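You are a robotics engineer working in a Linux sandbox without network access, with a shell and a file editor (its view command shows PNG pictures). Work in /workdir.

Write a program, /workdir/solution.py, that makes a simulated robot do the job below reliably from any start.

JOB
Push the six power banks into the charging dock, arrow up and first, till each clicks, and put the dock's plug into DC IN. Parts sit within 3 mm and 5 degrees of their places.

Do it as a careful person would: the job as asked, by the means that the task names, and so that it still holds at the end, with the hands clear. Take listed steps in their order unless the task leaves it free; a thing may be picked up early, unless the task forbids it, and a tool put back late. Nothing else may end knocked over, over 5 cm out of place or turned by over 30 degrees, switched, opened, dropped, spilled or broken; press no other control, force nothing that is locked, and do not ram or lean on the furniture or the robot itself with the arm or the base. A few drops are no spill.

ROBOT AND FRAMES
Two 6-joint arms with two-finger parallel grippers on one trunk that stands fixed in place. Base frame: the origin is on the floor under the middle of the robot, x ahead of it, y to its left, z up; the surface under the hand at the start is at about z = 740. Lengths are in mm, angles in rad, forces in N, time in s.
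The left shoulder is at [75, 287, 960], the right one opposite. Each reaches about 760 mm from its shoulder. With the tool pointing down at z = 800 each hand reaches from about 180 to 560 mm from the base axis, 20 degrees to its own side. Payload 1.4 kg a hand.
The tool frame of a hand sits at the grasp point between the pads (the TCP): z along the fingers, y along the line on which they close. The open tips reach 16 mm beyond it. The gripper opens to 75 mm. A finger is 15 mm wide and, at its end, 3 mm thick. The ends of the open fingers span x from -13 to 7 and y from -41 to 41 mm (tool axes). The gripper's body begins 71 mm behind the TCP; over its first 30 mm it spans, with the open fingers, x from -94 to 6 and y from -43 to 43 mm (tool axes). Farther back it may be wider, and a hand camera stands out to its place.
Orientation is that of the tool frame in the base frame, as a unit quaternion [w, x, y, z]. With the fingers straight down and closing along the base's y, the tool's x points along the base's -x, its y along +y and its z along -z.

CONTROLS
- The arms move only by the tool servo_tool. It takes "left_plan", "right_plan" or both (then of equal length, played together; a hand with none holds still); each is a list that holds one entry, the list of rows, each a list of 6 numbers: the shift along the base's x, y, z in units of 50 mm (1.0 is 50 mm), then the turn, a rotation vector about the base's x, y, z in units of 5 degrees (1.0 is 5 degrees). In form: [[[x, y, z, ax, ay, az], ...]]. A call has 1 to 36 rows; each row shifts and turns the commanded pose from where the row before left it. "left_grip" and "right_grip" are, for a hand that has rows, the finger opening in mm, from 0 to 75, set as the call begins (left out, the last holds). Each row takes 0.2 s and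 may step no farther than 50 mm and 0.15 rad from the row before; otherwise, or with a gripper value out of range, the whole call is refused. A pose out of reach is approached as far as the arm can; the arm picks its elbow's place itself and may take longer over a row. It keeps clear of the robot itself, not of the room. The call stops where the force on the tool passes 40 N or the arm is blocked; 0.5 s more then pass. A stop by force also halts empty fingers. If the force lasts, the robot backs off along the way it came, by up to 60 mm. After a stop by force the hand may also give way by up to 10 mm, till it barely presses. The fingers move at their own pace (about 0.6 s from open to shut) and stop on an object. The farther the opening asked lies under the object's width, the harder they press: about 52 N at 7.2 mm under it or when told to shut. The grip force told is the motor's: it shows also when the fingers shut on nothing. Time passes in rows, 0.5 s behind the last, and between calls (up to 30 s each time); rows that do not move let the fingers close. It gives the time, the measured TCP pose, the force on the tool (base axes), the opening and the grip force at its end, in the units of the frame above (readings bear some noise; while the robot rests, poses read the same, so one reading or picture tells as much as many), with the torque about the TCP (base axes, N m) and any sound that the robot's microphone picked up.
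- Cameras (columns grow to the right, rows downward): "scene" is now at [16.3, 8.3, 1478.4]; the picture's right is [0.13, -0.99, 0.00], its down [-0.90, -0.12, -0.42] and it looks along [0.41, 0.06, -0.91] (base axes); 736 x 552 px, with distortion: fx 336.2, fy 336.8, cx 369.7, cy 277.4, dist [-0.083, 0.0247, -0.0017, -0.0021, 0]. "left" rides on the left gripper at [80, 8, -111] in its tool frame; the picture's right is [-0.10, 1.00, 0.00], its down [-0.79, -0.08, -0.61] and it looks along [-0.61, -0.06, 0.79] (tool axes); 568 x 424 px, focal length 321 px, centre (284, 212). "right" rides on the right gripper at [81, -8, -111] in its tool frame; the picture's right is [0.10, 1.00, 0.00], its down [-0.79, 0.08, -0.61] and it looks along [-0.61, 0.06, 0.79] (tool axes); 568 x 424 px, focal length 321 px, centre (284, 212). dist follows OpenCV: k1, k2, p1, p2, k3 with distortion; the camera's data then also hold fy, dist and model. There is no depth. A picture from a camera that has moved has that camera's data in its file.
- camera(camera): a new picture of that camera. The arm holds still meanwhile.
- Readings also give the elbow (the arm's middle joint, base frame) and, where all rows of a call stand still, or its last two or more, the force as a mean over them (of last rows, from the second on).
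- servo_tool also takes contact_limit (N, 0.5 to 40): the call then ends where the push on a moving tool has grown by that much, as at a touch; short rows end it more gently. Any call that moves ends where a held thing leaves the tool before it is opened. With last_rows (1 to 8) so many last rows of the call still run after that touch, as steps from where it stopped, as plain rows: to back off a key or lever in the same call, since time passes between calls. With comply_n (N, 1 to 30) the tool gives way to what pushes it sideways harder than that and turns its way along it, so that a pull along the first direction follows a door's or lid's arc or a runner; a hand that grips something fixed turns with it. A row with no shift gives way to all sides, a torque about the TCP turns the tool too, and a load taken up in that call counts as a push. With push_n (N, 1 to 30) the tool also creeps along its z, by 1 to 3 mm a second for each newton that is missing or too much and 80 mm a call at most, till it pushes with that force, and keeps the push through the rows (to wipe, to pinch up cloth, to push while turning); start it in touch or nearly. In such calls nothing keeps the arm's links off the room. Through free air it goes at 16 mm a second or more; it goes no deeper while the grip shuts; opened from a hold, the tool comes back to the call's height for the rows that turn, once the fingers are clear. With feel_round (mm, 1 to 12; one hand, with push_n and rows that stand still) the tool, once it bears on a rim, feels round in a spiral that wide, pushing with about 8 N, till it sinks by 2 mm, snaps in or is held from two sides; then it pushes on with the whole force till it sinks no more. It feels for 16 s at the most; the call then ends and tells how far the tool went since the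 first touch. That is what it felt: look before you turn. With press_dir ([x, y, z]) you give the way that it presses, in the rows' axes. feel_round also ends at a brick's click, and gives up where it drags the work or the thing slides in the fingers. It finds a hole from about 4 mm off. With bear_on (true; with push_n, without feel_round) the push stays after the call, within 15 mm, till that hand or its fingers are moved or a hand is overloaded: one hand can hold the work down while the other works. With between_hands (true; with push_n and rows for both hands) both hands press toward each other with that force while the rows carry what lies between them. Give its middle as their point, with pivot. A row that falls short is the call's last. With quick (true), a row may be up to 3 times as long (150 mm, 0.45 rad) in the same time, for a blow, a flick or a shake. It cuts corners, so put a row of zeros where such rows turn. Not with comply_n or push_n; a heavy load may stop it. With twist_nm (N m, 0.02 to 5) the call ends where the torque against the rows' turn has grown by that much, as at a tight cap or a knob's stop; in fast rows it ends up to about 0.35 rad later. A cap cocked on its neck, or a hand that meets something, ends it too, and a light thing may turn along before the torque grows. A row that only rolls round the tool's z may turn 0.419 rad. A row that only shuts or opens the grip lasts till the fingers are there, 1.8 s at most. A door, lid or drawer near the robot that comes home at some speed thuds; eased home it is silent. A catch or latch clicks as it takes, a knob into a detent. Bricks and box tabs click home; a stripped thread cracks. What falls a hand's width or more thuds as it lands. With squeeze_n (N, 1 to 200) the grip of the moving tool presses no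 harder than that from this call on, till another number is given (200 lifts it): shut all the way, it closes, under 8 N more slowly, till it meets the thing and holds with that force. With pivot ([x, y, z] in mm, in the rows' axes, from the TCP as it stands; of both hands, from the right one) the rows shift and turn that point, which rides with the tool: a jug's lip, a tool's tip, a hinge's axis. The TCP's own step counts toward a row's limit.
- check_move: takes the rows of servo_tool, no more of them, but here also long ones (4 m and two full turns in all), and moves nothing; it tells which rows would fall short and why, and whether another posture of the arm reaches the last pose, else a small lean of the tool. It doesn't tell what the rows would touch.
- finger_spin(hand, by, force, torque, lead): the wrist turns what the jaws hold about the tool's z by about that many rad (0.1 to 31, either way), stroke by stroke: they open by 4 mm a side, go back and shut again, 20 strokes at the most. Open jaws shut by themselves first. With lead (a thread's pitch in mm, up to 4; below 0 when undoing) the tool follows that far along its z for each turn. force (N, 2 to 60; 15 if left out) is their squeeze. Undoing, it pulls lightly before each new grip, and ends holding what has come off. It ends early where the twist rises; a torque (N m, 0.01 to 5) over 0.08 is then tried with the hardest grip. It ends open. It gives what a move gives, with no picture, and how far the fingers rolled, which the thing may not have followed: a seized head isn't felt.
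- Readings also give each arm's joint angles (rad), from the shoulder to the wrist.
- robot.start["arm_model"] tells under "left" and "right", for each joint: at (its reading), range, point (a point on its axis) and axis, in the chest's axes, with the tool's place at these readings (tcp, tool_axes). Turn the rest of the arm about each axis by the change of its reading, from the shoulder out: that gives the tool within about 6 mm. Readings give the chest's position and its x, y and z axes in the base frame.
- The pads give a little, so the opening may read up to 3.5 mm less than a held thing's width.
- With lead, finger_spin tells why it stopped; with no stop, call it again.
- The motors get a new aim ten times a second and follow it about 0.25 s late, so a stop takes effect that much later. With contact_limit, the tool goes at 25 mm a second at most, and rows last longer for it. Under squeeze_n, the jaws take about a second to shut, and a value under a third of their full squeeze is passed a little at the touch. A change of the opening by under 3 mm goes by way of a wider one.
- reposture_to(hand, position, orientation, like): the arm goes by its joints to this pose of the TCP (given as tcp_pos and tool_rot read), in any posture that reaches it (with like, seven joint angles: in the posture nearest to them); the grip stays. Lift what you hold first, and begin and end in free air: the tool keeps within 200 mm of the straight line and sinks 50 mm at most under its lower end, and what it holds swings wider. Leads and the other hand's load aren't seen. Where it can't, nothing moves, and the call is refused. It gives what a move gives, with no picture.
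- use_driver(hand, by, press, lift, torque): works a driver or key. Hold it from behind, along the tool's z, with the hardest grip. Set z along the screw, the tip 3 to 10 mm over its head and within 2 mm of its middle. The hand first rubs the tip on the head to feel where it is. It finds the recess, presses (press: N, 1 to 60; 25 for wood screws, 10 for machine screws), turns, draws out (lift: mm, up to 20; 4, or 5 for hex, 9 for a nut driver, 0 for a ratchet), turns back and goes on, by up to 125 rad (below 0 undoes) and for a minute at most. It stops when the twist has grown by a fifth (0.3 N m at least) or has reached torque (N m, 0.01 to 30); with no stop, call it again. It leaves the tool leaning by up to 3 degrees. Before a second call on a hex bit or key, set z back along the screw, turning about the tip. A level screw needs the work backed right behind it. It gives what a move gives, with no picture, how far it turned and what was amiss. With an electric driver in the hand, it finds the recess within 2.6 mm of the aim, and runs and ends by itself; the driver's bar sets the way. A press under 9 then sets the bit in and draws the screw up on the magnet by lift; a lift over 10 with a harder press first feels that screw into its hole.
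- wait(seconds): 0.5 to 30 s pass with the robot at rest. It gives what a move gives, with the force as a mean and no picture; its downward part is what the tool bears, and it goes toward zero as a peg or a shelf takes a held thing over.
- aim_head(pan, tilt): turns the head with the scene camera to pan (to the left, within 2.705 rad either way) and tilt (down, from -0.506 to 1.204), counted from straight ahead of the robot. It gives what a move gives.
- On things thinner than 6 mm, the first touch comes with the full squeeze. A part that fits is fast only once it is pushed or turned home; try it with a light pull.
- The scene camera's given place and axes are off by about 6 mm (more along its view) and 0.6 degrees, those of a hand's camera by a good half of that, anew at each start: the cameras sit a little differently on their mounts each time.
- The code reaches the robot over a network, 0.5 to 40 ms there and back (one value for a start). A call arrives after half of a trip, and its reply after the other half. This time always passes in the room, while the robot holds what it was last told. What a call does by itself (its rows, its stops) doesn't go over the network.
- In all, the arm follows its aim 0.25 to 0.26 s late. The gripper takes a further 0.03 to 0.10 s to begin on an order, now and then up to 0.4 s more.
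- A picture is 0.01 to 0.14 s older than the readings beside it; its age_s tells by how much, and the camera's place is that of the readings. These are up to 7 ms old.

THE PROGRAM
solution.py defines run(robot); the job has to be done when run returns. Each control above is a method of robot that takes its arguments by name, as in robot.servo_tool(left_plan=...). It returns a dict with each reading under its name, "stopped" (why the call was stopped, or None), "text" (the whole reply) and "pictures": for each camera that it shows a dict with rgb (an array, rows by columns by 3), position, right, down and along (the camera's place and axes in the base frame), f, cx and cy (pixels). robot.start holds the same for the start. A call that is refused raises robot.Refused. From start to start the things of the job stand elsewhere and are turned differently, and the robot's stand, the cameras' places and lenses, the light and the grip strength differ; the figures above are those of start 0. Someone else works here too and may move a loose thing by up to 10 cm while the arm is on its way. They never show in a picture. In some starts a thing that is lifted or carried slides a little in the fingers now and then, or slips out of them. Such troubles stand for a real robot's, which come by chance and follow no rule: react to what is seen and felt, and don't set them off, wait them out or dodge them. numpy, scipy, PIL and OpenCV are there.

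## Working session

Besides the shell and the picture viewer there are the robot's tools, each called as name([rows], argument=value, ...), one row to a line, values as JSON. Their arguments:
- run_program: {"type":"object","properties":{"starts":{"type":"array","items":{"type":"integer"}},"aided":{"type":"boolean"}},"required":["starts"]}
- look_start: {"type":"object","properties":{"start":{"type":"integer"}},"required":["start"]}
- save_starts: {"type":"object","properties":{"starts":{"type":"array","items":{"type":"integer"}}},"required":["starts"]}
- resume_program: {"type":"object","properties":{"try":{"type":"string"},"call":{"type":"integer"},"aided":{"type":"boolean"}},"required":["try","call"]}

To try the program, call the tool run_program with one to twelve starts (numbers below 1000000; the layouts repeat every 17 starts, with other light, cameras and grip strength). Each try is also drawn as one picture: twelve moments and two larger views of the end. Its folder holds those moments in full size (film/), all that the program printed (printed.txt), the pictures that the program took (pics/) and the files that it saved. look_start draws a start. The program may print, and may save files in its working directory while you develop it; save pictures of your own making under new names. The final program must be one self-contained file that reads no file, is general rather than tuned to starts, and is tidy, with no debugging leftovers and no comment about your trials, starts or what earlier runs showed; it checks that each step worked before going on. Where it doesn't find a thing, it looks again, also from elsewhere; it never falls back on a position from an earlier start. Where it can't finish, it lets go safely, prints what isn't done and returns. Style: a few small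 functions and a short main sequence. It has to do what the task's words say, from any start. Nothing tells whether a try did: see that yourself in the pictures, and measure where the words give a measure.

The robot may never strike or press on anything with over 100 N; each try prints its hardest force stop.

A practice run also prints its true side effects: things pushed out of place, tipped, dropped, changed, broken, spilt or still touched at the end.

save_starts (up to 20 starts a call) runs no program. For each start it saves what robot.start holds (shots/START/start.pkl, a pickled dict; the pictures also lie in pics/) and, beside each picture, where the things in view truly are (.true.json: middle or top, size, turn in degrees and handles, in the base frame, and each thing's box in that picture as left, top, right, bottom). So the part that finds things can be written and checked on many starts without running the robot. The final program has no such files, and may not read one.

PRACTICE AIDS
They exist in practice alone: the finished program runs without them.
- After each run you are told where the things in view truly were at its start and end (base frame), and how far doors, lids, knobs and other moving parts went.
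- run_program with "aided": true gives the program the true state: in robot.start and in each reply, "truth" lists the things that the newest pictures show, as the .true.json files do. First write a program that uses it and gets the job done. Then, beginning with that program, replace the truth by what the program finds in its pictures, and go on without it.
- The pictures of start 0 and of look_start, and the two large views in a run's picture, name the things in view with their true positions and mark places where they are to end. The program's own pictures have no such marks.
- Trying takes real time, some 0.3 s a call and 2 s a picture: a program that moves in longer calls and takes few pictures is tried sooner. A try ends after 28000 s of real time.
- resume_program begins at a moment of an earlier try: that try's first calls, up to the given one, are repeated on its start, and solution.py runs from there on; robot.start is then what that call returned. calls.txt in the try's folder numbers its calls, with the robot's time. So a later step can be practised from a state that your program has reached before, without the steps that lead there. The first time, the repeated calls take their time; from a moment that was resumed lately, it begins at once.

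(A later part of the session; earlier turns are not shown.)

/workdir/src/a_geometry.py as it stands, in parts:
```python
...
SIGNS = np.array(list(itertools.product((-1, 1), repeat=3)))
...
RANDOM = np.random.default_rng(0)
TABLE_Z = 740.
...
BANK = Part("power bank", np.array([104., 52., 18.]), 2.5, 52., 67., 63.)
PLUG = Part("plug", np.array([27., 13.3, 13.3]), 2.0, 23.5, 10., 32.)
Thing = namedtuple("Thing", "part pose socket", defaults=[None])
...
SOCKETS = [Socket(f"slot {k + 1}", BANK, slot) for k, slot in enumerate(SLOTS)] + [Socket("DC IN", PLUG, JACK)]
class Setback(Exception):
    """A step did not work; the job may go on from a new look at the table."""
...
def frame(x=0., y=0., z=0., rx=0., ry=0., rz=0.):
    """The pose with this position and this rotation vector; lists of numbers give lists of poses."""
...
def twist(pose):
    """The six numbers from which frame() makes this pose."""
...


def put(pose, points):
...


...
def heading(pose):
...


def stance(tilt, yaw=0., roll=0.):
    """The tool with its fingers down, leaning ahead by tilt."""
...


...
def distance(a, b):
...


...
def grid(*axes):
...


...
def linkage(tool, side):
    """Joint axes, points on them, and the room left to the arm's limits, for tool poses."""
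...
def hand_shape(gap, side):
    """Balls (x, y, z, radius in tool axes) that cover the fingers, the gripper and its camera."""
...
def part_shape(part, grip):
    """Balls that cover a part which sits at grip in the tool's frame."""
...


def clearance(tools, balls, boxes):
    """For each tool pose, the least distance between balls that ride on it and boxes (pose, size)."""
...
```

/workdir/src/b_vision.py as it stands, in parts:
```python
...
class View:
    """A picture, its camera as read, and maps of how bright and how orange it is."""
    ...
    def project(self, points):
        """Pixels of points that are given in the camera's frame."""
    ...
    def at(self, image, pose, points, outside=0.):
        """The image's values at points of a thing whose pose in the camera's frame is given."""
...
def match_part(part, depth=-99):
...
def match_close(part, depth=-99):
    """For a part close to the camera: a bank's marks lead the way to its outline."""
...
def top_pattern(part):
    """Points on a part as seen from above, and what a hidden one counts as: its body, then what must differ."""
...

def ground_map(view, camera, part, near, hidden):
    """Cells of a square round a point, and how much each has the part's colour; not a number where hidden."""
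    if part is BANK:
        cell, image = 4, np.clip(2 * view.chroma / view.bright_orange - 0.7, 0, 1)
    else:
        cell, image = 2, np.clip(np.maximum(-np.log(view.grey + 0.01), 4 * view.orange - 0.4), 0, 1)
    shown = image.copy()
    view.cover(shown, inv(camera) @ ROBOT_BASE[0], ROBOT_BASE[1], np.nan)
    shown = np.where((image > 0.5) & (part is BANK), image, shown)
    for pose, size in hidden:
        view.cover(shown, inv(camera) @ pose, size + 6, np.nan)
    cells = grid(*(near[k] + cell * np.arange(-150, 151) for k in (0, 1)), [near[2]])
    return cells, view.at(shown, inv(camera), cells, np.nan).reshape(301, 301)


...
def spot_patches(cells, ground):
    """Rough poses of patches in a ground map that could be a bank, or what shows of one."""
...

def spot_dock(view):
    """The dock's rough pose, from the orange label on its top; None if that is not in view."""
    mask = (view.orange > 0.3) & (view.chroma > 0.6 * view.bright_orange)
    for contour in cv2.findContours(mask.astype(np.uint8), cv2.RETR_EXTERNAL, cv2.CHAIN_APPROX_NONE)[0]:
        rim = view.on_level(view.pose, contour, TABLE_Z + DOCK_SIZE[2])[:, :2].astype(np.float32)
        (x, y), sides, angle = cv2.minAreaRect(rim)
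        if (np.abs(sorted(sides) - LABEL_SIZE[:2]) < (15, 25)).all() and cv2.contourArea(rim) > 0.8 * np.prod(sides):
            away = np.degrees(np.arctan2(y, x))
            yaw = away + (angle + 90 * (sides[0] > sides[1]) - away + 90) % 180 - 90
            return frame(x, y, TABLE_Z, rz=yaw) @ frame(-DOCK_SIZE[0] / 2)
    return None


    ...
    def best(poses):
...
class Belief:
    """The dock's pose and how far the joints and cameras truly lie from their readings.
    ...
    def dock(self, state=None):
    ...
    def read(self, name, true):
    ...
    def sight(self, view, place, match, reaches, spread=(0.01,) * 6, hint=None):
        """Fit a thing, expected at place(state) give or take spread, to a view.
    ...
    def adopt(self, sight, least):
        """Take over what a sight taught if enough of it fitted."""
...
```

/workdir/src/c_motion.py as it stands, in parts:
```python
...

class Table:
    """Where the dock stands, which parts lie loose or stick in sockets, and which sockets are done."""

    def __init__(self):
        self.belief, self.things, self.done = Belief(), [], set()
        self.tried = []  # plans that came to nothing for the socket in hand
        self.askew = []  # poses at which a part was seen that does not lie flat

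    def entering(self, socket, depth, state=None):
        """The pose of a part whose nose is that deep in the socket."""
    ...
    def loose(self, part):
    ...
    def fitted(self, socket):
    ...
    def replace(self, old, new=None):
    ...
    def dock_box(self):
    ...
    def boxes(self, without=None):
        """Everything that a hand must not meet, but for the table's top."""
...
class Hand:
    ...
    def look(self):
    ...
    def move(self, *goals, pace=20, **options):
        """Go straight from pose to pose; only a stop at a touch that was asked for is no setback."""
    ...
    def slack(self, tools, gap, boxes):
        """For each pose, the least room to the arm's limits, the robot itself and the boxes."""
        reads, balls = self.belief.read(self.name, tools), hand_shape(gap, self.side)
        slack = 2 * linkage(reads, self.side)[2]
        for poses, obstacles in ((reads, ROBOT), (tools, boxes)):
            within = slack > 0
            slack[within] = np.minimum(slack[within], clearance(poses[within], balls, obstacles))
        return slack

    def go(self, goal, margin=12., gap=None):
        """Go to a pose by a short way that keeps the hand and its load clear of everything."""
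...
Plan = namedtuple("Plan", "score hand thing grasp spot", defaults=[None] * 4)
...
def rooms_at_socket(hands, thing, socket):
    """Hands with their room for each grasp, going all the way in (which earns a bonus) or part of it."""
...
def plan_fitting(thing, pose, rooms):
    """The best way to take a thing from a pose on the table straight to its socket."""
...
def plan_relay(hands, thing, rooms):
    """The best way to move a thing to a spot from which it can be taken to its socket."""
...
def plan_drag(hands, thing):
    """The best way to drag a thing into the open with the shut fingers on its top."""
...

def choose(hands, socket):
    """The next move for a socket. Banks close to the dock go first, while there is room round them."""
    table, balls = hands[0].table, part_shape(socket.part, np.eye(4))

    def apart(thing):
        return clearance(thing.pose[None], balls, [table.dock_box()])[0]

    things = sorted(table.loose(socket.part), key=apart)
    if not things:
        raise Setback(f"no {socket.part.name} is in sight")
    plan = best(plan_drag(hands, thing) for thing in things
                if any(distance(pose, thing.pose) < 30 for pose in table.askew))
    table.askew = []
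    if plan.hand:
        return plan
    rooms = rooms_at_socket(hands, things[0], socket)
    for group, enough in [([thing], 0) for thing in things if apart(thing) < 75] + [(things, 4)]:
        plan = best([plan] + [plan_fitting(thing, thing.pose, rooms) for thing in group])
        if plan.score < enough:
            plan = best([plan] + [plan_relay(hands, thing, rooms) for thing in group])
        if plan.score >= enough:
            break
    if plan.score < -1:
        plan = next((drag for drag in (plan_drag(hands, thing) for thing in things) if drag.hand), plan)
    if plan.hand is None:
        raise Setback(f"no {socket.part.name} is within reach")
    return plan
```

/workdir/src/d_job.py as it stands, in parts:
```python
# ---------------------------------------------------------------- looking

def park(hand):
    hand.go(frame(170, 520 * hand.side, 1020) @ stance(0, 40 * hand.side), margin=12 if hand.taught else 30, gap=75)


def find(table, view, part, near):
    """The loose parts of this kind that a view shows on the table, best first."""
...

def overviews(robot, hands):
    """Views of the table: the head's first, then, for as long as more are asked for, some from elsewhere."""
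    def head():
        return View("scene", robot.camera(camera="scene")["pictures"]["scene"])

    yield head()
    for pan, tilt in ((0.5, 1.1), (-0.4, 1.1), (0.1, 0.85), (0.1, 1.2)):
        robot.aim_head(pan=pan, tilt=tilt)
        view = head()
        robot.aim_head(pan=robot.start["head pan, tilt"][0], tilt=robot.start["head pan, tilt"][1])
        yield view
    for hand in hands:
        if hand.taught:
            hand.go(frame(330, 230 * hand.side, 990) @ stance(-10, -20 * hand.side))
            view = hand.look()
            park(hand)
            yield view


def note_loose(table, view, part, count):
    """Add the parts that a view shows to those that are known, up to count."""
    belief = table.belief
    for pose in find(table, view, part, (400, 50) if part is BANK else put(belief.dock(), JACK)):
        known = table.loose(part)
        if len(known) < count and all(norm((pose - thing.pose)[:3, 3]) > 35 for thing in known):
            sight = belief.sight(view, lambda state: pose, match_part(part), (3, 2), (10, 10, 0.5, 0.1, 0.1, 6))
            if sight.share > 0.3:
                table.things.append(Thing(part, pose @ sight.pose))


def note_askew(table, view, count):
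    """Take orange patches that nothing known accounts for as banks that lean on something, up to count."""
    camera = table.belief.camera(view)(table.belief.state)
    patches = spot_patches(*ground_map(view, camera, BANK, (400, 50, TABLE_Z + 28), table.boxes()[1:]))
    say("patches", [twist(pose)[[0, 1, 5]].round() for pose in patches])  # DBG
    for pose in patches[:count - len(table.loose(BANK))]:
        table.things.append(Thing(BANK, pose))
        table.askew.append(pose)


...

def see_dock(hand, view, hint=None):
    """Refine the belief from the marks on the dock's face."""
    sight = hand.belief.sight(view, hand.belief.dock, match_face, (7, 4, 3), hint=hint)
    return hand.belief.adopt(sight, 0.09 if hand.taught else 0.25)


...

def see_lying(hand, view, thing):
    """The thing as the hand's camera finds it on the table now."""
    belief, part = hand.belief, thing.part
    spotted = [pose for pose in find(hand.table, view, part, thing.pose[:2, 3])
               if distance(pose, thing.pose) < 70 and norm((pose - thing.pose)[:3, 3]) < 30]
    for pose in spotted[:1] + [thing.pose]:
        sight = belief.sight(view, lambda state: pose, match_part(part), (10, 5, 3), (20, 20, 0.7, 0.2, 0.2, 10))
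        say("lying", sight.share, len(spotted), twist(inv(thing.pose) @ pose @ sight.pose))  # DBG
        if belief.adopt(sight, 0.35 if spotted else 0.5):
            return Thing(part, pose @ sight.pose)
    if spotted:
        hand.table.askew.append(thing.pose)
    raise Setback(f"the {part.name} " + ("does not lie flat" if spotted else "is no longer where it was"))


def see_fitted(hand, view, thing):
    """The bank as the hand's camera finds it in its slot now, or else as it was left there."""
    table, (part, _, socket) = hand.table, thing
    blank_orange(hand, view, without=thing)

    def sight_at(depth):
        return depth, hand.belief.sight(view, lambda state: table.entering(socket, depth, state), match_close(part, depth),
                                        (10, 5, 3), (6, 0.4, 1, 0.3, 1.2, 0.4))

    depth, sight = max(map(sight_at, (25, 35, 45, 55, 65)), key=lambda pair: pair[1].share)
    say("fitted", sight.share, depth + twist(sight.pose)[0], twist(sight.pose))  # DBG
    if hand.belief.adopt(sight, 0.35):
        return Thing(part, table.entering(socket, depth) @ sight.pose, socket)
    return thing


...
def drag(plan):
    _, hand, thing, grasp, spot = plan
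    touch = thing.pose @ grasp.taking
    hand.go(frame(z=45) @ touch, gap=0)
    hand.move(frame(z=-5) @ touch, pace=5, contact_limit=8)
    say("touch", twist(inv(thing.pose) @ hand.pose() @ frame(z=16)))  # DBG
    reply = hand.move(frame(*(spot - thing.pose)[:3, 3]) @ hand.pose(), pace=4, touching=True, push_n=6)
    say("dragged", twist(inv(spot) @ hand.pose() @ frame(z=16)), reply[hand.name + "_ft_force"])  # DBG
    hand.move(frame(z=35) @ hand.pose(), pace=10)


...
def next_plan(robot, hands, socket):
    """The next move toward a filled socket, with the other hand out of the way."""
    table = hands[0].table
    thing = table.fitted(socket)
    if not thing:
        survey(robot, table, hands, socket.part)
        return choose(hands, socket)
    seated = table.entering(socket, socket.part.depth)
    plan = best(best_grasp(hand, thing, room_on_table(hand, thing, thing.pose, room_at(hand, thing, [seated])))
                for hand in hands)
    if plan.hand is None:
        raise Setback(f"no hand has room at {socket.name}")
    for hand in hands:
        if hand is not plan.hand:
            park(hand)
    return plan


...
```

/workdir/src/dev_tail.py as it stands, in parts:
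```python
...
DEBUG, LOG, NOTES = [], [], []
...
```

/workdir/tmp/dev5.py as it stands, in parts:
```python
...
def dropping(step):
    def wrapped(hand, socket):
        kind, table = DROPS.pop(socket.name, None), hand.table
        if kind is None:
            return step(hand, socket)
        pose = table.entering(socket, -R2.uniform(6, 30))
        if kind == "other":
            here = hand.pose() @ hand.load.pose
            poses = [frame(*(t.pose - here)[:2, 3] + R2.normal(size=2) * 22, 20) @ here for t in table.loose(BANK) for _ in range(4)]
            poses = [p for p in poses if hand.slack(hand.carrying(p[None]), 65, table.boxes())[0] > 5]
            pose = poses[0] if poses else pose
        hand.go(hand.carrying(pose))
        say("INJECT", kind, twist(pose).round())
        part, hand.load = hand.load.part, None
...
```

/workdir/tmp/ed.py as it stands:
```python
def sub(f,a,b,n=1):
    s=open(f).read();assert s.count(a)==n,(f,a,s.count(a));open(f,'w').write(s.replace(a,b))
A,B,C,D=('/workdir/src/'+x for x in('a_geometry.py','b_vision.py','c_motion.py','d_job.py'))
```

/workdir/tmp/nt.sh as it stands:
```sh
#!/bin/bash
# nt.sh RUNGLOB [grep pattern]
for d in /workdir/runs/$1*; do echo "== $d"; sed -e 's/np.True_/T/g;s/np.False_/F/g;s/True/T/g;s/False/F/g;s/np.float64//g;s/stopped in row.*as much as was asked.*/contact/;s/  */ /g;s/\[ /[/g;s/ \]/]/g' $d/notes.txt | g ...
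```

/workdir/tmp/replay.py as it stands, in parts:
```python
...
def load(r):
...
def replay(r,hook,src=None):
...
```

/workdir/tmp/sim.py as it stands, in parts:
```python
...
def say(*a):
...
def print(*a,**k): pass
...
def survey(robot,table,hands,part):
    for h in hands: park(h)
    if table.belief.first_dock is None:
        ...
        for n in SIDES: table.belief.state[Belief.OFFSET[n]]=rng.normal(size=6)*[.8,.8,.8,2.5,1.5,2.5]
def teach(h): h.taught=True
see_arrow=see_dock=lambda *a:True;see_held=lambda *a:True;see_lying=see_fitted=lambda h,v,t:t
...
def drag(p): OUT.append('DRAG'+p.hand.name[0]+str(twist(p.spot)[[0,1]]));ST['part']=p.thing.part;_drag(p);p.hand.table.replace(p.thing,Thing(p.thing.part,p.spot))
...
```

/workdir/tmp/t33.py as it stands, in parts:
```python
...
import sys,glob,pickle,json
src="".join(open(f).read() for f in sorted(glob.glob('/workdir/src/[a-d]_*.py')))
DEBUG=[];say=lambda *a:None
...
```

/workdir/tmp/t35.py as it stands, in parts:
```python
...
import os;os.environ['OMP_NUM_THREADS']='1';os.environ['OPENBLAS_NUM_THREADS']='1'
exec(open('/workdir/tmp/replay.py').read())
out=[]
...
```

```bash
cd /workdir && cat > tmp/t40.py <<'E'
# head pictures after each injected drop (or at given calls), cropped round the dock
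import sys,glob,pickle,cv2,numpy as np,re
ims=[]
for run in sorted(glob.glob('/workdir/runs/'+sys.argv[1]+'*')):
    LOG,D,K=pickle.load(open(run+'/log.pkl','rb'))
    files=sorted(f for f in glob.glob(run+'/pics/*.png') if '/000_' not in f)
    cams=[i for i,l in enumerate(LOG) if l[0]=='camera'];files=files[-len(cams):]
    calls=[int(a) for a in sys.argv[2:]] or [int(m[1]) for m in re.finditer(r'\[(\d+)\] INJECT',open(run+'/notes.txt').read())]
    for c in calls:
        c=min(x for x in cams if x>=c and LOG[x][1]['camera']=='scene');p=LOG[c][2]['pictures']['scene']
        im=(255*(cv2.imread(files[cams.index(c)])/255.)**.7).astype(np.uint8)
        d=np.array([400,-70,760])-p['position'];u=int(p['cx']+p['f']*d@p['right']/(d@p['along']));v=int(p['cy']+p['f']*d@p['down']/(d@p['along']))
        im=cv2.resize(im[v-55:v+65,u-110:u+115],(375,200),interpolation=cv2.INTER_CUBIC);cv2.putText(im,run[-2:]+'@'+str(c),(3,195),0,.5,(0,255,0),1);ims.append(im)
while len(ims)%4: ims.append(ims[0]*0)
cv2.imwrite('/workdir/tmp/a.png',np.vstack([np.hstack(ims[i:i+4]) for i in range(0,len(ims),4)]))
E
python tmp/t40.py 022
```

```text
(no output)
```

View /workdir/tmp/a.png

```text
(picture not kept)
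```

```bash
cd /workdir && sed -n '46,70p' tmp/o29.txt | cut -c1-95; grep -v "no longer\|not lie" tmp/o32.txt | sed -n '3,62p' | cut -c1-88
```

```text
[425] dragged [-10.96 2.46 -5.87 -105.27 -125.99 21.39] [-3.3, -3.1, 9.0]
[429] PLAN DC IN right 3.49 [422. -179. 24.] g [-6. 0. 5. 0. -42. 0.] F
[435] ! fingers don't get down round the plug 
[440] PLAN DC IN right -0.02 [422. -179. 24.] g [-6. 0. 5. 0. -42. 0.] F
[446] ! fingers don't get down round the plug 
[451] PLAN DC IN right 25.80 [422. -179. 24.] drag [-2. 2. 12. -15. -17. 99.] [372. -179. 24.]
[453] touch [2.53 -0.09 8.27 -125.47 105.19 -19.29]
[454] dragged [21.2 2.87 -5.49 -124.99 103.35 -22.14] [-0.7, -0.8, 3.0]
[458] PLAN DC IN right -0.44 [409. -179. -150.] g [0. 0. 8. -63. 12. -165.] [281. -127. -51.]
[460] ! plug is no longer where it was 
[465] PLAN DC IN right 31.65 [411. -177. -163.] drag [2. 2. 12. 17. 14. 79.] [365. -158. -163.]
[467] touch [1.03 -0.49 8.25 106.3 -126.83 -22.77]
[468] dragged [-6.3 0.8 -5.85 106.48 -126.75 -23.5] [-2.6, -3.9, 10.7]
[472] PLAN DC IN right 29.16 [414. -173. -144.] drag [3. 1. 12. 18. 10. 59.] [364. -173. -144.]
[474] touch [-1.94 1.04 7.95 84.12 -145.31 -25.42]
[475] dragged [-36.75 19.8 5.96 79.13 -142.03 -34.09] [3.4, -1.3, 7.2]
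[479] PLAN DC IN right 30.89 [411. -172. -144.] drag [3. 1. 12. 18. 10. 59.] [365. -153. -144.]
[481] touch [-1.07 -0.71 8.18 83.75 -145.51 -25.32]
[482] dragged [-7.28 2.79 -5.92 83.85 -145.54 -25.87] [-5.7, -4.0, 10.4]
[486] PLAN DC IN right 6.47 [405. -168. 36.] g [-6. 0. 8. -8. -38. 3.] F
[38]  2 left 7.60 [508. 183. 22.] g [-40. 0. 7. -8. -42. 3.] F
[48] INJECT other [368. 150. 800. 1. 1. 23.]
[49] SETBACK advance dropped on purpose 
[54]  2 left 5.78 [390. 168. -8.] g [30. 0. 3. 0. -32. 0.] [363. -53. 0.]
[61]  2 right 1.66 [389. 168. -9.] g [30. 0. 7. 8. -38. -3.] [363. -53. 0.]
[68]  2 left 8.20 [363. -173. -104.] g [-40. 0. 3. 0. -35. 0.] F
[78]  2 right 10.45 [342. 94. 49.] g [-35. 0. 3. 0. -42. 0.] F
[88] ! b has left the fingers 
[93]  2 right 2.85 [384. 166. -19.] g [30. 0. 7. 8. -31. -2.] [362. -193. -0.]
[110]  2 right 8.11 [367. -193. -0.] g [-28. 0. 3. 0. -32. 0.] F
[128]  2 left 6.45 [452. -32. 0.] g [-35. 0. 3. 0. -42. 0.] F
[140]  3 left 9.10 [342. 45. 46.] g [-20. 0. 3. 0. -35. 0.] F
[159]  3 left 7.95 [446. -106. -0.] g [-35. 0. 3. 0. -42. 0.] F
[171]  4 left 11.75 [367. 245. -36.] g [-40. 0. 3. 0. -32. 0.] F
[181] INJECT front [382. 49. 823. -0. 0. -0.]
[182] SETBACK advance dropped on purpose 
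[190]  4 right 5.64 [348. 75. 175.] g [-40. 0. 3. 49. -0. 173.] [320. 89. -25.]
[197]  4 left 5.85 [353. 79. 177.] g [-20. 0. 3. 49. -0. 173.] [360. 89. 50.]
[207]  4 left 33.35 [356. 74. 175.] drag [2. 1. 15. 0. 0. 40.] [310. 55. 175.]
[209] touch [-0.09 -1.2 26.71 61.2 -168.99 0.15]
[210] dragged [-0.35 -1. 3.18 60.69 -168.78 0.28] [0.4, 0.6, 1.0]
[214]  4 right 3.30 [348. 79. 177.] g [0. 0. 3. 49. -0. 173.] [321. 89. -50.]
[224]  4 left 33.41 [356. 74. 175.] drag [2. 1. 15. 0. 0. 40.] [309. 55. 175.]
[226] touch [0.81 0.04 27.06 61.28 -169.08 0.87]
[227] dragged [-0.72 1.5 2.83 61.16 -169.21 0.09] [-1.1, 0.8, 0.6]
[231]  4 left 1.75 [344. 78. 177.] g [0. 0. 3. 49. -0. 173.] [321. 89. 50.]
[238]  4 left 32.01 [344. 78. 178.] drag [2. 1. 15. 0. 0. 40.] [298. 59. 178.]
[240] touch [-0.9 -0.74 20.94 61.3 -168.48 0.31]
[241] dragged [-1.86 0.69 -4.16 60.96 -168.7 0.24] [1.0, -0.1, 1.5]
[242] ! left arm falls short of its way 
[247]  4 left 9.30 [562. 301. -43.] g [-35. 0. 3. 0. -38. 0.] F
[273]  5 right 6 [344. 78. 178.] g [0. 0. 3. 49. -0. 173.] [321. 89. -50.]
[280]  5 left 32.01 [344. 78. 178.] drag [2. 1. 15. 0. 0. 40.] [298. 59. 178.]
[282] touch [-0.34 1.51 21.03 61.64 -168.92 -0.42]
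[283] dragged [-1.33 1.08 -4.17 61.23 -168.82 0.27] [0.9, 0.3, 2.0]
[287]  5 right 5.75 [344. 78. 178.] g [0. 0. 2. 38. -0. 176.] [321. 89. -50.]
[294]  5 left 32.03 [344. 78. 178.] drag [2. 1. 15. 0. 0. 40.] [298. 59. 178.]
[296] touch [-0.37 -0.54 20.82 61.96 -168.93 0.65]
[297] dragged [-1.95 0. -4.04 61.52 -168.72 0.63] [-1.1, 1.8, 0.9]
[302]  5 left 4.75 [344. 78. 178.] g [0. 0. 3. 49. -0. 173.] [320. 89. 50.]
[309]  5 left 32.03 [344. 78. 178.] drag [2. 1. 15. 0. 0. 40.] [298. 59. 178.]
[311] touch [0.27 0.98 20.79 61.21 -169.08 -0.05]
[312] dragged [-0.94 1.13 -4.72 60.8 -168.98 0.65] [0.5, 0.1, -0.2]
[316]  5 right 0.92 [344. 78. 178.] g [0. 0. 3. 49. -0. 173.] [321. 89. -50.]
[323]  5 left 32.05 [344. 78. 178.] drag [2. 1. 15. 0. 0. 40.] [298. 59. 178.]
[325] touch [0.07 -1.63 20.95 61.54 -168.97 0.3]
[326] dragged [-0.71 -1.46 -3.6 61.25 -168.69 0.28] [1.4, -1.3, 0.3]
[331]  5 left 8.05 [334. -75. -109.] g [-40. 0. 7. 8. -31. -2.] F
[341] ! b has left the fingers 
[346]  5 left 10.75 [359. -59. -53.] g [-40. 0. 3. 0. -32. 0.] F
[372]  6 right 6 [344. 78. 177.] g [20. 0. 1. 16. -0. 179.] [320. 89. -50.]
[379]  6 left 38.29 [344. 78. 177.] drag [2. 1. 15. 0. 0. 40.] [325. 32. 177.]
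[381] touch [0.89 -1.98 21.11 61.81 -168.61 0.64]
[382] dragged [-0.17 -7.02 12.75 61.05 -167.82 2.68] [-2.0, 5.2, 3.4]
[386]  6 left 11.75 [382. 67. 5.] g [-40. 0. 3. 0. -32. 0.] F
[393]  6 right 9.25 [382. 66. 4.] g [-40. 0. 3. 0. -32. 0.] F
[400]  6 left 6.80 [382. 67. 4.] g [-35. 0. 3. 0. -38. 0.] F
[407]  6 right 4.30 [382. 67. 5.] g [-35. 0. 3. 0. -38. 0.] F
[414]  6 left 2.05 [382. 66. 4.] g [-40. 0. 2. 0. -25. 0.] F
[421]  6 right -0.45 [382. 66. 4.] g [-40. 0. 2. 0. -25. 0.] F
```

```bash
cd /workdir && tmp/nt.sh 022_start29 . 120 | awk -F'[][]' '$2>=429 && $2<=436' | grep -v survey; python tmp/calls.py 022_start29 434 435 | cut -c1-210; python tmp/ov.py 022_start29 2 0.9 417 433 128 135
```

```text
[429] PLAN DC IN right 3.49 [422. -179. 24.] grasp [-6. 0. 5. 0. -42. 0.] F
[431] lying 0.72 0 [0.11 0.39 0.16 -0.02 -0. -2.33]
[433] lying 0.54 0 [-0.1 -0.03 0.05 -0. -0. 0.39]
[435] STOP contact
[435] down [-3.8 -2.51 -3.94 0.49 -0.57 0.05]
[435] SETBACK advance the fingers don't get down round the plug 
434 r 2 ask [-1.4  1.2 -4.9  0.1  0.1  0.2] got [-1.6  0.5 -5.1] at [411.7, -171.6, 784.1] F [0.0, 0.2, 2.0] gap 31.9 {}  t 1118.3
435 r 6 ask [  0.4   0.9 -21.7   0.2   0.1   0.2] got [  1.6  -1.1 -16.1] at [413.3, -172.7, 768.0] F [-3.2, 0.4, 0.3] gap 31.8 {'contact_limit': 14} stopped in row 6 (right hand): the force on the tool changed
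```

View /workdir/tmp/a.png

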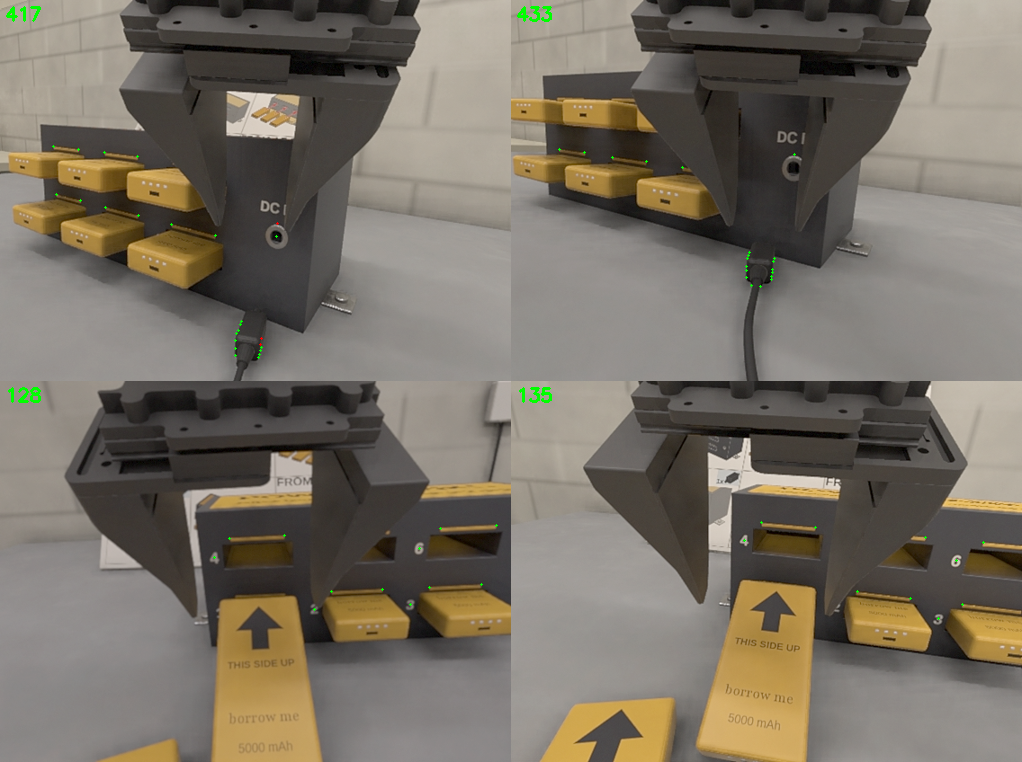

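```bash
cd /workdir && python - <<'E'
exec(open('tmp/ed.py').read())
sub(B,'''def ground_map(view, camera, part, near, hidden):
    """Cells of a square round a point, and how much each has the part's colour; not a number where hidden."""
    if part is BANK:
        cell, image = 4, np.clip(2 * view.chroma / view.bright_orange - 0.7, 0, 1)
    else:
        cell, image = 2, np.clip(np.maximum(-np.log(view.grey + 0.01), 4 * view.orange - 0.4), 0, 1)
    shown = image.copy()
''','''def colour_map(view, part):
    """How much each pixel has the part's colour, from 0 to 1. For the plug that is all but the bare table."""
    if part is BANK:
        return np.clip(2 * view.chroma / view.bright_orange - 0.7, 0, 1)
    return np.clip(np.maximum(-np.log(view.grey + 0.01), 4 * view.orange - 0.4), 0, 1)


def ground_map(view, camera, part, near, hidden):
    """Cells of a level square round a point, and the colour map at each; not a number where it is hidden."""
    cell, image = 4 if part is BANK else 2, colour_map(view, part)
    shown = image.copy()
''')
sub(B,'''def spot_dock(view):''','''def search_bank(views, cameras, near):
    """The pose of a bank near a point, tilted or raised as it may be, that best fits its colours in all views."""
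    images = [cv2.GaussianBlur(colour_map(view, BANK), (0, 0), 1) for view in views]

    def fit(poses):
        total = 0
        for view, image, camera in zip(views, images, cameras):
            body, arrow, round_it = (view.at(image, inv(camera) @ poses, points + (0, 0, 9), blank).mean(1)
                                     for points, blank in top_pattern(BANK))
            total += body - (arrow + round_it) / 2
        return total

    x, y, z, roll, pitch, yaw = RANDOM.uniform((-45, -45, 9, -20, -35, 0), (45, 45, 40, 20, 35, 360), (30000, 6)).T
    poses = frame(near[0] + x, near[1] + y, TABLE_Z + z, rz=yaw) @ frame(rx=roll, ry=pitch)
    for scale in np.geomspace(5, 0.5, 14):
        poses = poses[fit(poses).argsort()[-int(20 * scale):]]
        poses = np.vstack([poses, poses.repeat(30, 0) @ frame(*RANDOM.normal(0, scale, (6, 30 * len(poses))))])
    return poses[fit(poses).argmax()]


def spot_dock(view):''')
E
cat > tmp/t41.py <<'E'
import sys,glob,pickle,time,re
exec("".join(open(f).read() for f in sorted(glob.glob('/workdir/src/[a-d]_*.py'))))
exec(open('/workdir/tmp/replay.py').read());DEBUG=[];say=lambda *a:None
np.set_printoptions(precision=0,suppress=True);ims=[]
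for run,cs in (('022_start29',[128,135]),('022_start31',None),('022_start32',None)):
    _,LOG,D,K=load(run);notes=open(f'/workdir/runs/{run}/notes.txt').read()
    cs=cs or [int(m[1]) for m in re.finditer(r'\[(\d+)\] SETBACK advance the power bank (is no|does not)',notes)]
    cs=cs if len(cs)<3 else [cs[i] for i in ((0,1,4,8) if '31' in run else (0,2,3,4,14,17))]
    for c in cs:
        plan=[m for m in re.finditer(r'\[(\d+)\] PLAN slot \d \w+ \S+ \[([^\]]*)\]',notes) if int(m[1])<c][-1];near=np.array(plan[2].split(),float)
        hc=max(i for i in range(c) if LOG[i][0]=='camera' and LOG[i][1]['camera']=='scene' and LOG[i-1][0]!='aim_head')
        name=LOG[c][1]['camera'];hv=View('scene',LOG[hc][2]['pictures']['scene']);v=View('scene',LOG[c][2]['pictures'][name])
        b=Belief();b.first_dock=spot_dock(hv);b.adopt(b.sight(hv,b.dock,match_label,(6,3)),.4);hcam=b.camera(hv)(b.state)
        d=[x for x in D if x['call']==c and 'match_face' in x['kind']]
        if not d: print(run,c,'no dock');continue
        cam=b.dock()@inv(d[-1]['seen']);t=time.time();p=search_bank([hv,v],[hcam,cam],near);t=time.time()-t
        b2=Belief();b2.cov*=1e-4;v.pose=cam;s=b2.sight(v,lambda st:p,match_close(BANK),(12,6,3,3),(6,6,6,6,6,6));q=p@s.pose
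        print(run,c,near,f'{t:.1f}s',twist(p),'fit',round(s.share,2),twist(s.pose),'low %.0f'%(put(q,SIGNS*BANK.size/2)[:,2].min()-740))
        im=np.ascontiguousarray(LOG[c][2]['pictures'][name]['rgb'][...,::-1])
        for P,col in ((p,(255,0,0)),(q,(0,255,0))):
            px=v.project(put(inv(cam)@P,SIGNS*BANK.size/2)).astype(int)
            for i in range(8):
                for j in range(i):
                    if (SIGNS[i]!=SIGNS[j]).sum()==1 and (SIGNS[i,2]>0 or SIGNS[j,2]>0): cv2.line(im,tuple(px[i]),tuple(px[j]),col,1)
        ims.append(cv2.resize(im[::-1,::-1][110:],(380,210),interpolation=cv2.INTER_AREA))
while len(ims)%4: ims.append(ims[0]*0)
cv2.imwrite('/workdir/tmp/a.png',np.vstack([np.hstack(ims[i:i+4]) for i in range(0,len(ims),4)]))
E
python tmp/t41.py
```

```text
022_start29 128 [ 344.   42. -177.] 3.0s [375.  41. 783.  -8. -12.  -0.] fit 0.54 [  4.   3. -12.   7. -17.  -1.] low -1
022_start29 135 [ 344.   42. -176.] 3.4s [381.  41. 772. -11. -27.  -2.] fit 0.57 [ 3.  1. -0.  5.  1. -0.] low -0
022_start31 142 [ 400.   51. -179.] 1.9s [440.  63. 770.  24. -35.   8.] fit 0.57 [ -0.  -2.   3. -21.   3.  -1.] low -5
022_start31 156 [ 392.   41. -176.] 1.8s [433.  53. 774.  11. -22.   5.] fit 0.55 [  4.  -2.  -3. -11.  -4.  -0.] low 1
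022_start31 209 [ 392.   41. -176.] 2.1s [435.  50. 771. -13. -24.  -1.] fit 0.48 [ -0.   2.   1.  16. -14.  -1.] low -9
022_start31 244 [430.  36.   7.] 1.9s [429.  45. 774.   9. -21.   8.] fit 0.59 [ 2. -2. -4. -8. -7.  1.] low -2
022_start32 56 [390. 168.  -8.] 1.9s [397. 171. 761. -22.   8.  -7.] fit 0.62 [ 3.  5. -2.  1. -3. -7.] low -1
022_start32 73 no dock
022_start32 192 [348.  75. 175.] 2.6s [399.  80. 771. -11. -39. -13.] fit 0.7 [-1.  1.  4.  8.  7.  2.] low -3
022_start32 199 [353.  79. 177.] 2.0s [398.  80. 772. -13. -33. -12.] fit 0.58 [ 0.  2.  1. 10.  2.  1.] low -3
022_start32 402 [382.  67.   4.] 1.9s [392.  70. 771.  -7. -30.  -1.] fit 0.83 [ 2.  2. -1.  7.  1.  1.] low -2
022_start32 423 [382.  66.   4.] 1.7s [396.  72. 768.  -5. -35.  -2.] fit 0.66 [ 0. -0.  4.  6.  6.  2.] low -3
```

View /workdir/tmp/a.png

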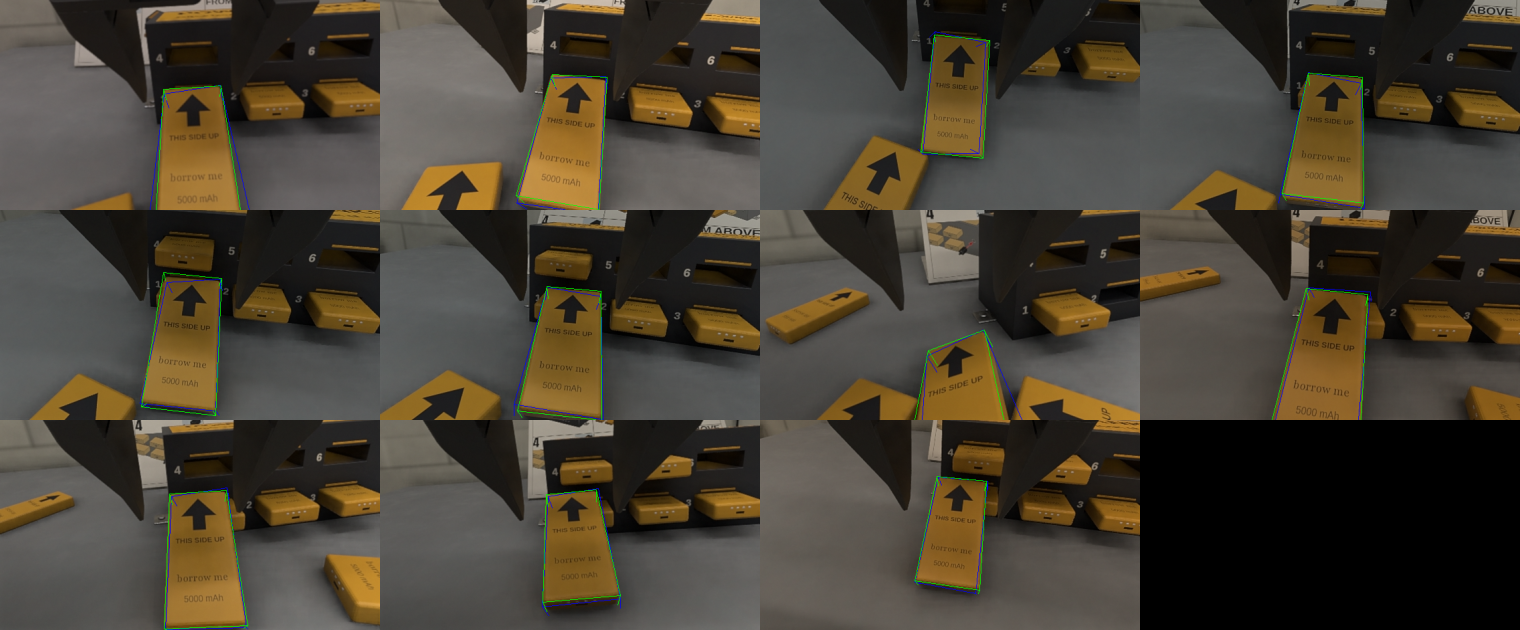

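```bash
cd /workdir && python - <<'E'
exec(open('tmp/ed.py').read())
def cut(f,a,b,new):
    s=open(f).read();i=s.index(a);j=s.index(b,i) if b else len(s);open(f,'w').write(s[:i]+new+s[j:])
sub(C,"""        self.askew = []  # poses at which a part was seen that does not lie flat
""","")
sub(C,'''        """For each pose, the least room to the arm's limits, the robot itself and the boxes."""
        reads, balls = self.belief.read(self.name, tools), hand_shape(gap, self.side)
        slack = 2 * linkage(reads, self.side)[2]
''','''        """For each pose, the least room to the arm's limits, the table's top, the robot itself and the boxes."""
        reads, balls = self.belief.read(self.name, tools), hand_shape(gap, self.side)
        lowest = (put(tools, balls[:, :3])[..., 2] - 1.5 * balls[:, 3]).min(-1)
        slack = np.minimum(2 * linkage(reads, self.side)[2], 10 * (lowest - TABLE_Z))
''')
cut(C,'def choose(hands, socket):',None,'''def choose(hands, socket):
    """The next move for a socket. Banks that lean or lie close to the dock go first, while there is room."""
    table, balls = hands[0].table, part_shape(socket.part, np.eye(4))

    def apart(thing):
        return clearance(thing.pose[None], balls, [table.dock_box()])[0] if lies_flat(thing) else -99

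    things = sorted(table.loose(socket.part), key=apart)
    if not things:
        raise Setback(f"no {socket.part.name} is in sight")
    plan, rooms = Plan(-np.inf), rooms_at_socket(hands, things[0], socket)
    for group, enough in [([thing], 0) for thing in things if apart(thing) < 75] + [(things, 4)]:
        plan = best([plan] + [plan_fitting(thing, thing.pose, rooms) for thing in group])
        if plan.score < enough:
            plan = best([plan] + [plan_relay(hands, thing, rooms) for thing in group])
        if plan.score >= enough or not lies_flat(group[0]):
            break
    if plan.score < (-1 if lies_flat(things[0]) else -6):
        plan = next((drag for drag in (plan_drag(hands, thing) for thing in things) if drag.hand), plan)
    if plan.hand is None:
        raise Setback(f"no {socket.part.name} is within reach")
    return plan


''')
sub(C,'''class Table:
''','''def lies_flat(thing):
    return thing.pose[2, 3] < TABLE_Z + thing.part.size[2] / 2 + 4 and thing.pose[2, 2] > np.cos(np.radians(7))


class Table:
''')
cut(D,'def overviews(','def note_loose(','''def head_view(robot):
    return View("scene", robot.camera(camera="scene")["pictures"]["scene"])


def look_down(hands, place, height):
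    """Look at a place on the table with the hand that can do it best; returns that hand and its view."""
    tilt, yaw = grid([0, 10, 20], np.arange(-120, 121, 15)).T
    tools = frame(*place[:2], TABLE_Z) @ stance(tilt, yaw) @ frame(15, 0, -height)
    ease = np.array([np.minimum(hand.slack(tools, 75, hand.table.boxes()), 30) for hand in hands])
    k, j = np.unravel_index((ease - 0.3 * tilt - 0.03 * np.abs(yaw)).argmax(), ease.shape)
    hands[k].go(tools[j], margin=25)
    view = hands[k].look()
    see_dock(hands[k], view)
    return hands[k], view


def overviews(robot, table, hands):
    """Views of the table: the head's first, then, for as long as more are asked for, some from elsewhere."""
    yield head_view(robot)
    for pan, tilt in ((0.5, 1.1), (-0.4, 1.1), (0.1, 0.85), (0.1, 1.2)):
        robot.aim_head(pan=pan, tilt=tilt)
        view = head_view(robot)
        robot.aim_head(pan=robot.start["head pan, tilt"][0], tilt=robot.start["head pan, tilt"][1])
        yield view
    if hands[0].taught:
        for place in ((-50, -180, 0), (-170, -120, 0), (-170, 120, 0), (-30, 230, 0)):
            hand, view = look_down(hands, put(table.belief.dock(), place), 200)
            park(hand)
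            yield view


''')
cut(D,'def note_askew(','def see_dock(','''def note_patches(table, view, count):
    """Add orange patches that nothing known accounts for to the loose banks, up to count, and return them."""
    camera = table.belief.camera(view)(table.belief.state)
    poses = spot_patches(*ground_map(view, camera, BANK, (400, 50, TABLE_Z + 28), table.boxes()[1:]))
    say("patches", [twist(pose)[[0, 1, 5]].round() for pose in poses])  # DBG
    patches = [Thing(BANK, pose) for pose in poses[:count - len(table.loose(BANK))]]
    table.things += patches
    return patches


def survey(robot, table, hands, part):
    """With the arms out of the way, find the dock and the loose parts; look again if some of one kind are missing.

    Returns the things that are mere guesses.
    """
    for hand in hands:
        park(hand)
    belief, table.things = table.belief, [thing for thing in table.things if thing.socket]
    counts = {kind.name: sum(s.part is kind and not table.fitted(s) for s in SOCKETS) for kind in (BANK, PLUG)}
    for k, view in enumerate(overviews(robot, table, hands)):
        if belief.first_dock is None:
            belief.first_dock = spot_dock(view)
            if belief.first_dock is None:
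                continue
            belief.adopt(belief.sight(view, belief.dock, match_label, (6, 3)), 0.4)
        for kind in (BANK, PLUG):
            note_loose(table, view, kind, counts[kind.name])
        patches = note_patches(table, view, counts[BANK.name]) if part is BANK and k == 0 else []
        say("survey", counts, [twist(t.pose)[[0, 1, 5]].round().astype(int).tolist() for t in table.things if not t.socket])  # DBG
        if patches or len(table.loose(part)) == counts[part.name]:
            return patches
    if belief.first_dock is None:
        raise Setback("the dock is not in sight")
    return []


def inspect(robot, hands, thing):
    """Measure a thing in doubt from close by. A bank may lean on something or lie on another."""
    table, belief, (part, guess, _) = hands[0].table, hands[0].belief, thing
    head, (hand, close) = head_view(robot), look_down(hands, guess[:3, 3], 150)
    if part is BANK:
        poses = [search_bank([head, close], [belief.camera(view)(belief.state) for view in (head, close)], guess[:3, 3])]
    else:
        poses = find(table, close, part, guess[:3, 3])
    seen = None
    for pose in poses[:1]:
        sight = belief.sight(close, lambda state: pose, match_close(part), (12, 6, 3, 3), LOOSELY if part is BANK else FLAT)
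        say("inspect", sight.share, twist(pose).round(), twist(pose @ sight.pose).round())  # DBG
        if sight.share > 0.3:
            seen = Thing(part, pose @ sight.pose)
            flat = frame(*seen.pose[:2, 3], TABLE_Z + part.size[2] / 2, rz=heading(seen.pose))
            seen = Thing(part, flat if lies_flat(seen) else seen.pose @ frame(z=3))
    table.replace(thing, seen or thing)
    park(hand)


''')
cut(D,'def see_lying(','def see_fitted(','''def see_lying(hand, view, thing):
    """The thing as the hand's camera finds it on the table now."""
    belief, (part, last, _) = hand.belief, thing
    if lies_flat(thing):
        spotted = [pose for pose in find(hand.table, view, part, last[:2, 3])
                   if distance(pose, last) < 70 and norm((pose - last)[:3, 3]) < 30]
        guesses, match, spread = spotted[:1] + [last], match_part(part), FLAT
    else:
        guesses, match, spread = [last], match_close(part), LOOSELY
    for pose in guesses:
        sight = belief.sight(view, lambda state: pose, match, (10, 5, 3), spread)
        say("lying", sight.share, len(guesses), twist(inv(last) @ pose @ sight.pose))  # DBG
        if belief.adopt(sight, 0.5 if spread is FLAT and pose is last else 0.35):
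            return Thing(part, pose @ sight.pose)
    raise Setback(f"the {part.name} does not lie as it seemed to")


''')
sub(D,'''# ---------------------------------------------------------------- looking

''','''# ---------------------------------------------------------------- looking

# How far a thing may be from a guess at its pose, if it lies flat and if it need not.
FLAT, LOOSELY = (20, 20, 0.7, 0.2, 0.2, 10), (6, 6, 6, 6, 6, 6)


''')
sub(D,'''        survey(robot, table, hands, socket.part)
        return choose(hands, socket)
''','''        doubtful = survey(robot, table, hands, socket.part) or [
            thing for thing in table.loose(socket.part) for plan in table.tried[-1:]
            if norm((thing.pose - plan.thing.pose)[:2, 3]) < 45]
        for thing in doubtful:
            inspect(robot, hands, thing)
        return choose(hands, socket)
''')
sub(D,'''    reply = hand.move(frame(*(spot - thing.pose)[:3, 3]) @ hand.pose(), pace=4, touching=True, push_n=6)
''','''    here = hand.pose()
    hand.move(here, here, here, frame(*(spot - thing.pose)[:3, 3]) @ here, pace=4, touching=True, push_n=6)
''')
sub(D,''', reply[hand.name + "_ft_force"])  # DBG
    hand.move(frame(z=35)''',''')  # DBG
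    hand.move(frame(z=35)''')
E
sed -i 's/    for h in hands: park(h)/    for h in hands: park(h)/; s/^def teach(h): h.taught=True/def teach(h): h.taught=True\ninspect=lambda *a:None/' tmp/sim.py; python tmp/sim.py 1 16 13 | cut -c1-250; python tmp/t36.py 2>&1 | cut -c1-300
```

```text
16 42s rt26 rows955 hi133 det449 r11/a-35t42 l11/a-35t42 l11/a-35t42 l12/a-40t32 l12/a-40t32 l6/a20t32> l9/a-10t24 l9/a-40t32+ r12/a-6t38
13 24s rt16 rows922 hi79 det273 l11/a-35t42 l11/a-35t42 r11/a-35t42 l12/a-40t32 r12/a-40t32 l8/a-20t42 r9/a-40t32+ r12/a-6t38
ng_021_start19.pkl ['42:0.00/1 old False new None']
ng_021_start35.pkl ['18:0.83/1 old False new [-2.1 -1.3  1.5]', '25:0.68/1 old False new [-3.5 -2.5  1.6]', '47:0.94/1 old False new [ 0.3 -0.  -0. ]', '56:0.87/1 old False new [ 0.4  0.  -0.2]']
ng_021_start56.pkl ['51:0.00/1 old False new None']
```

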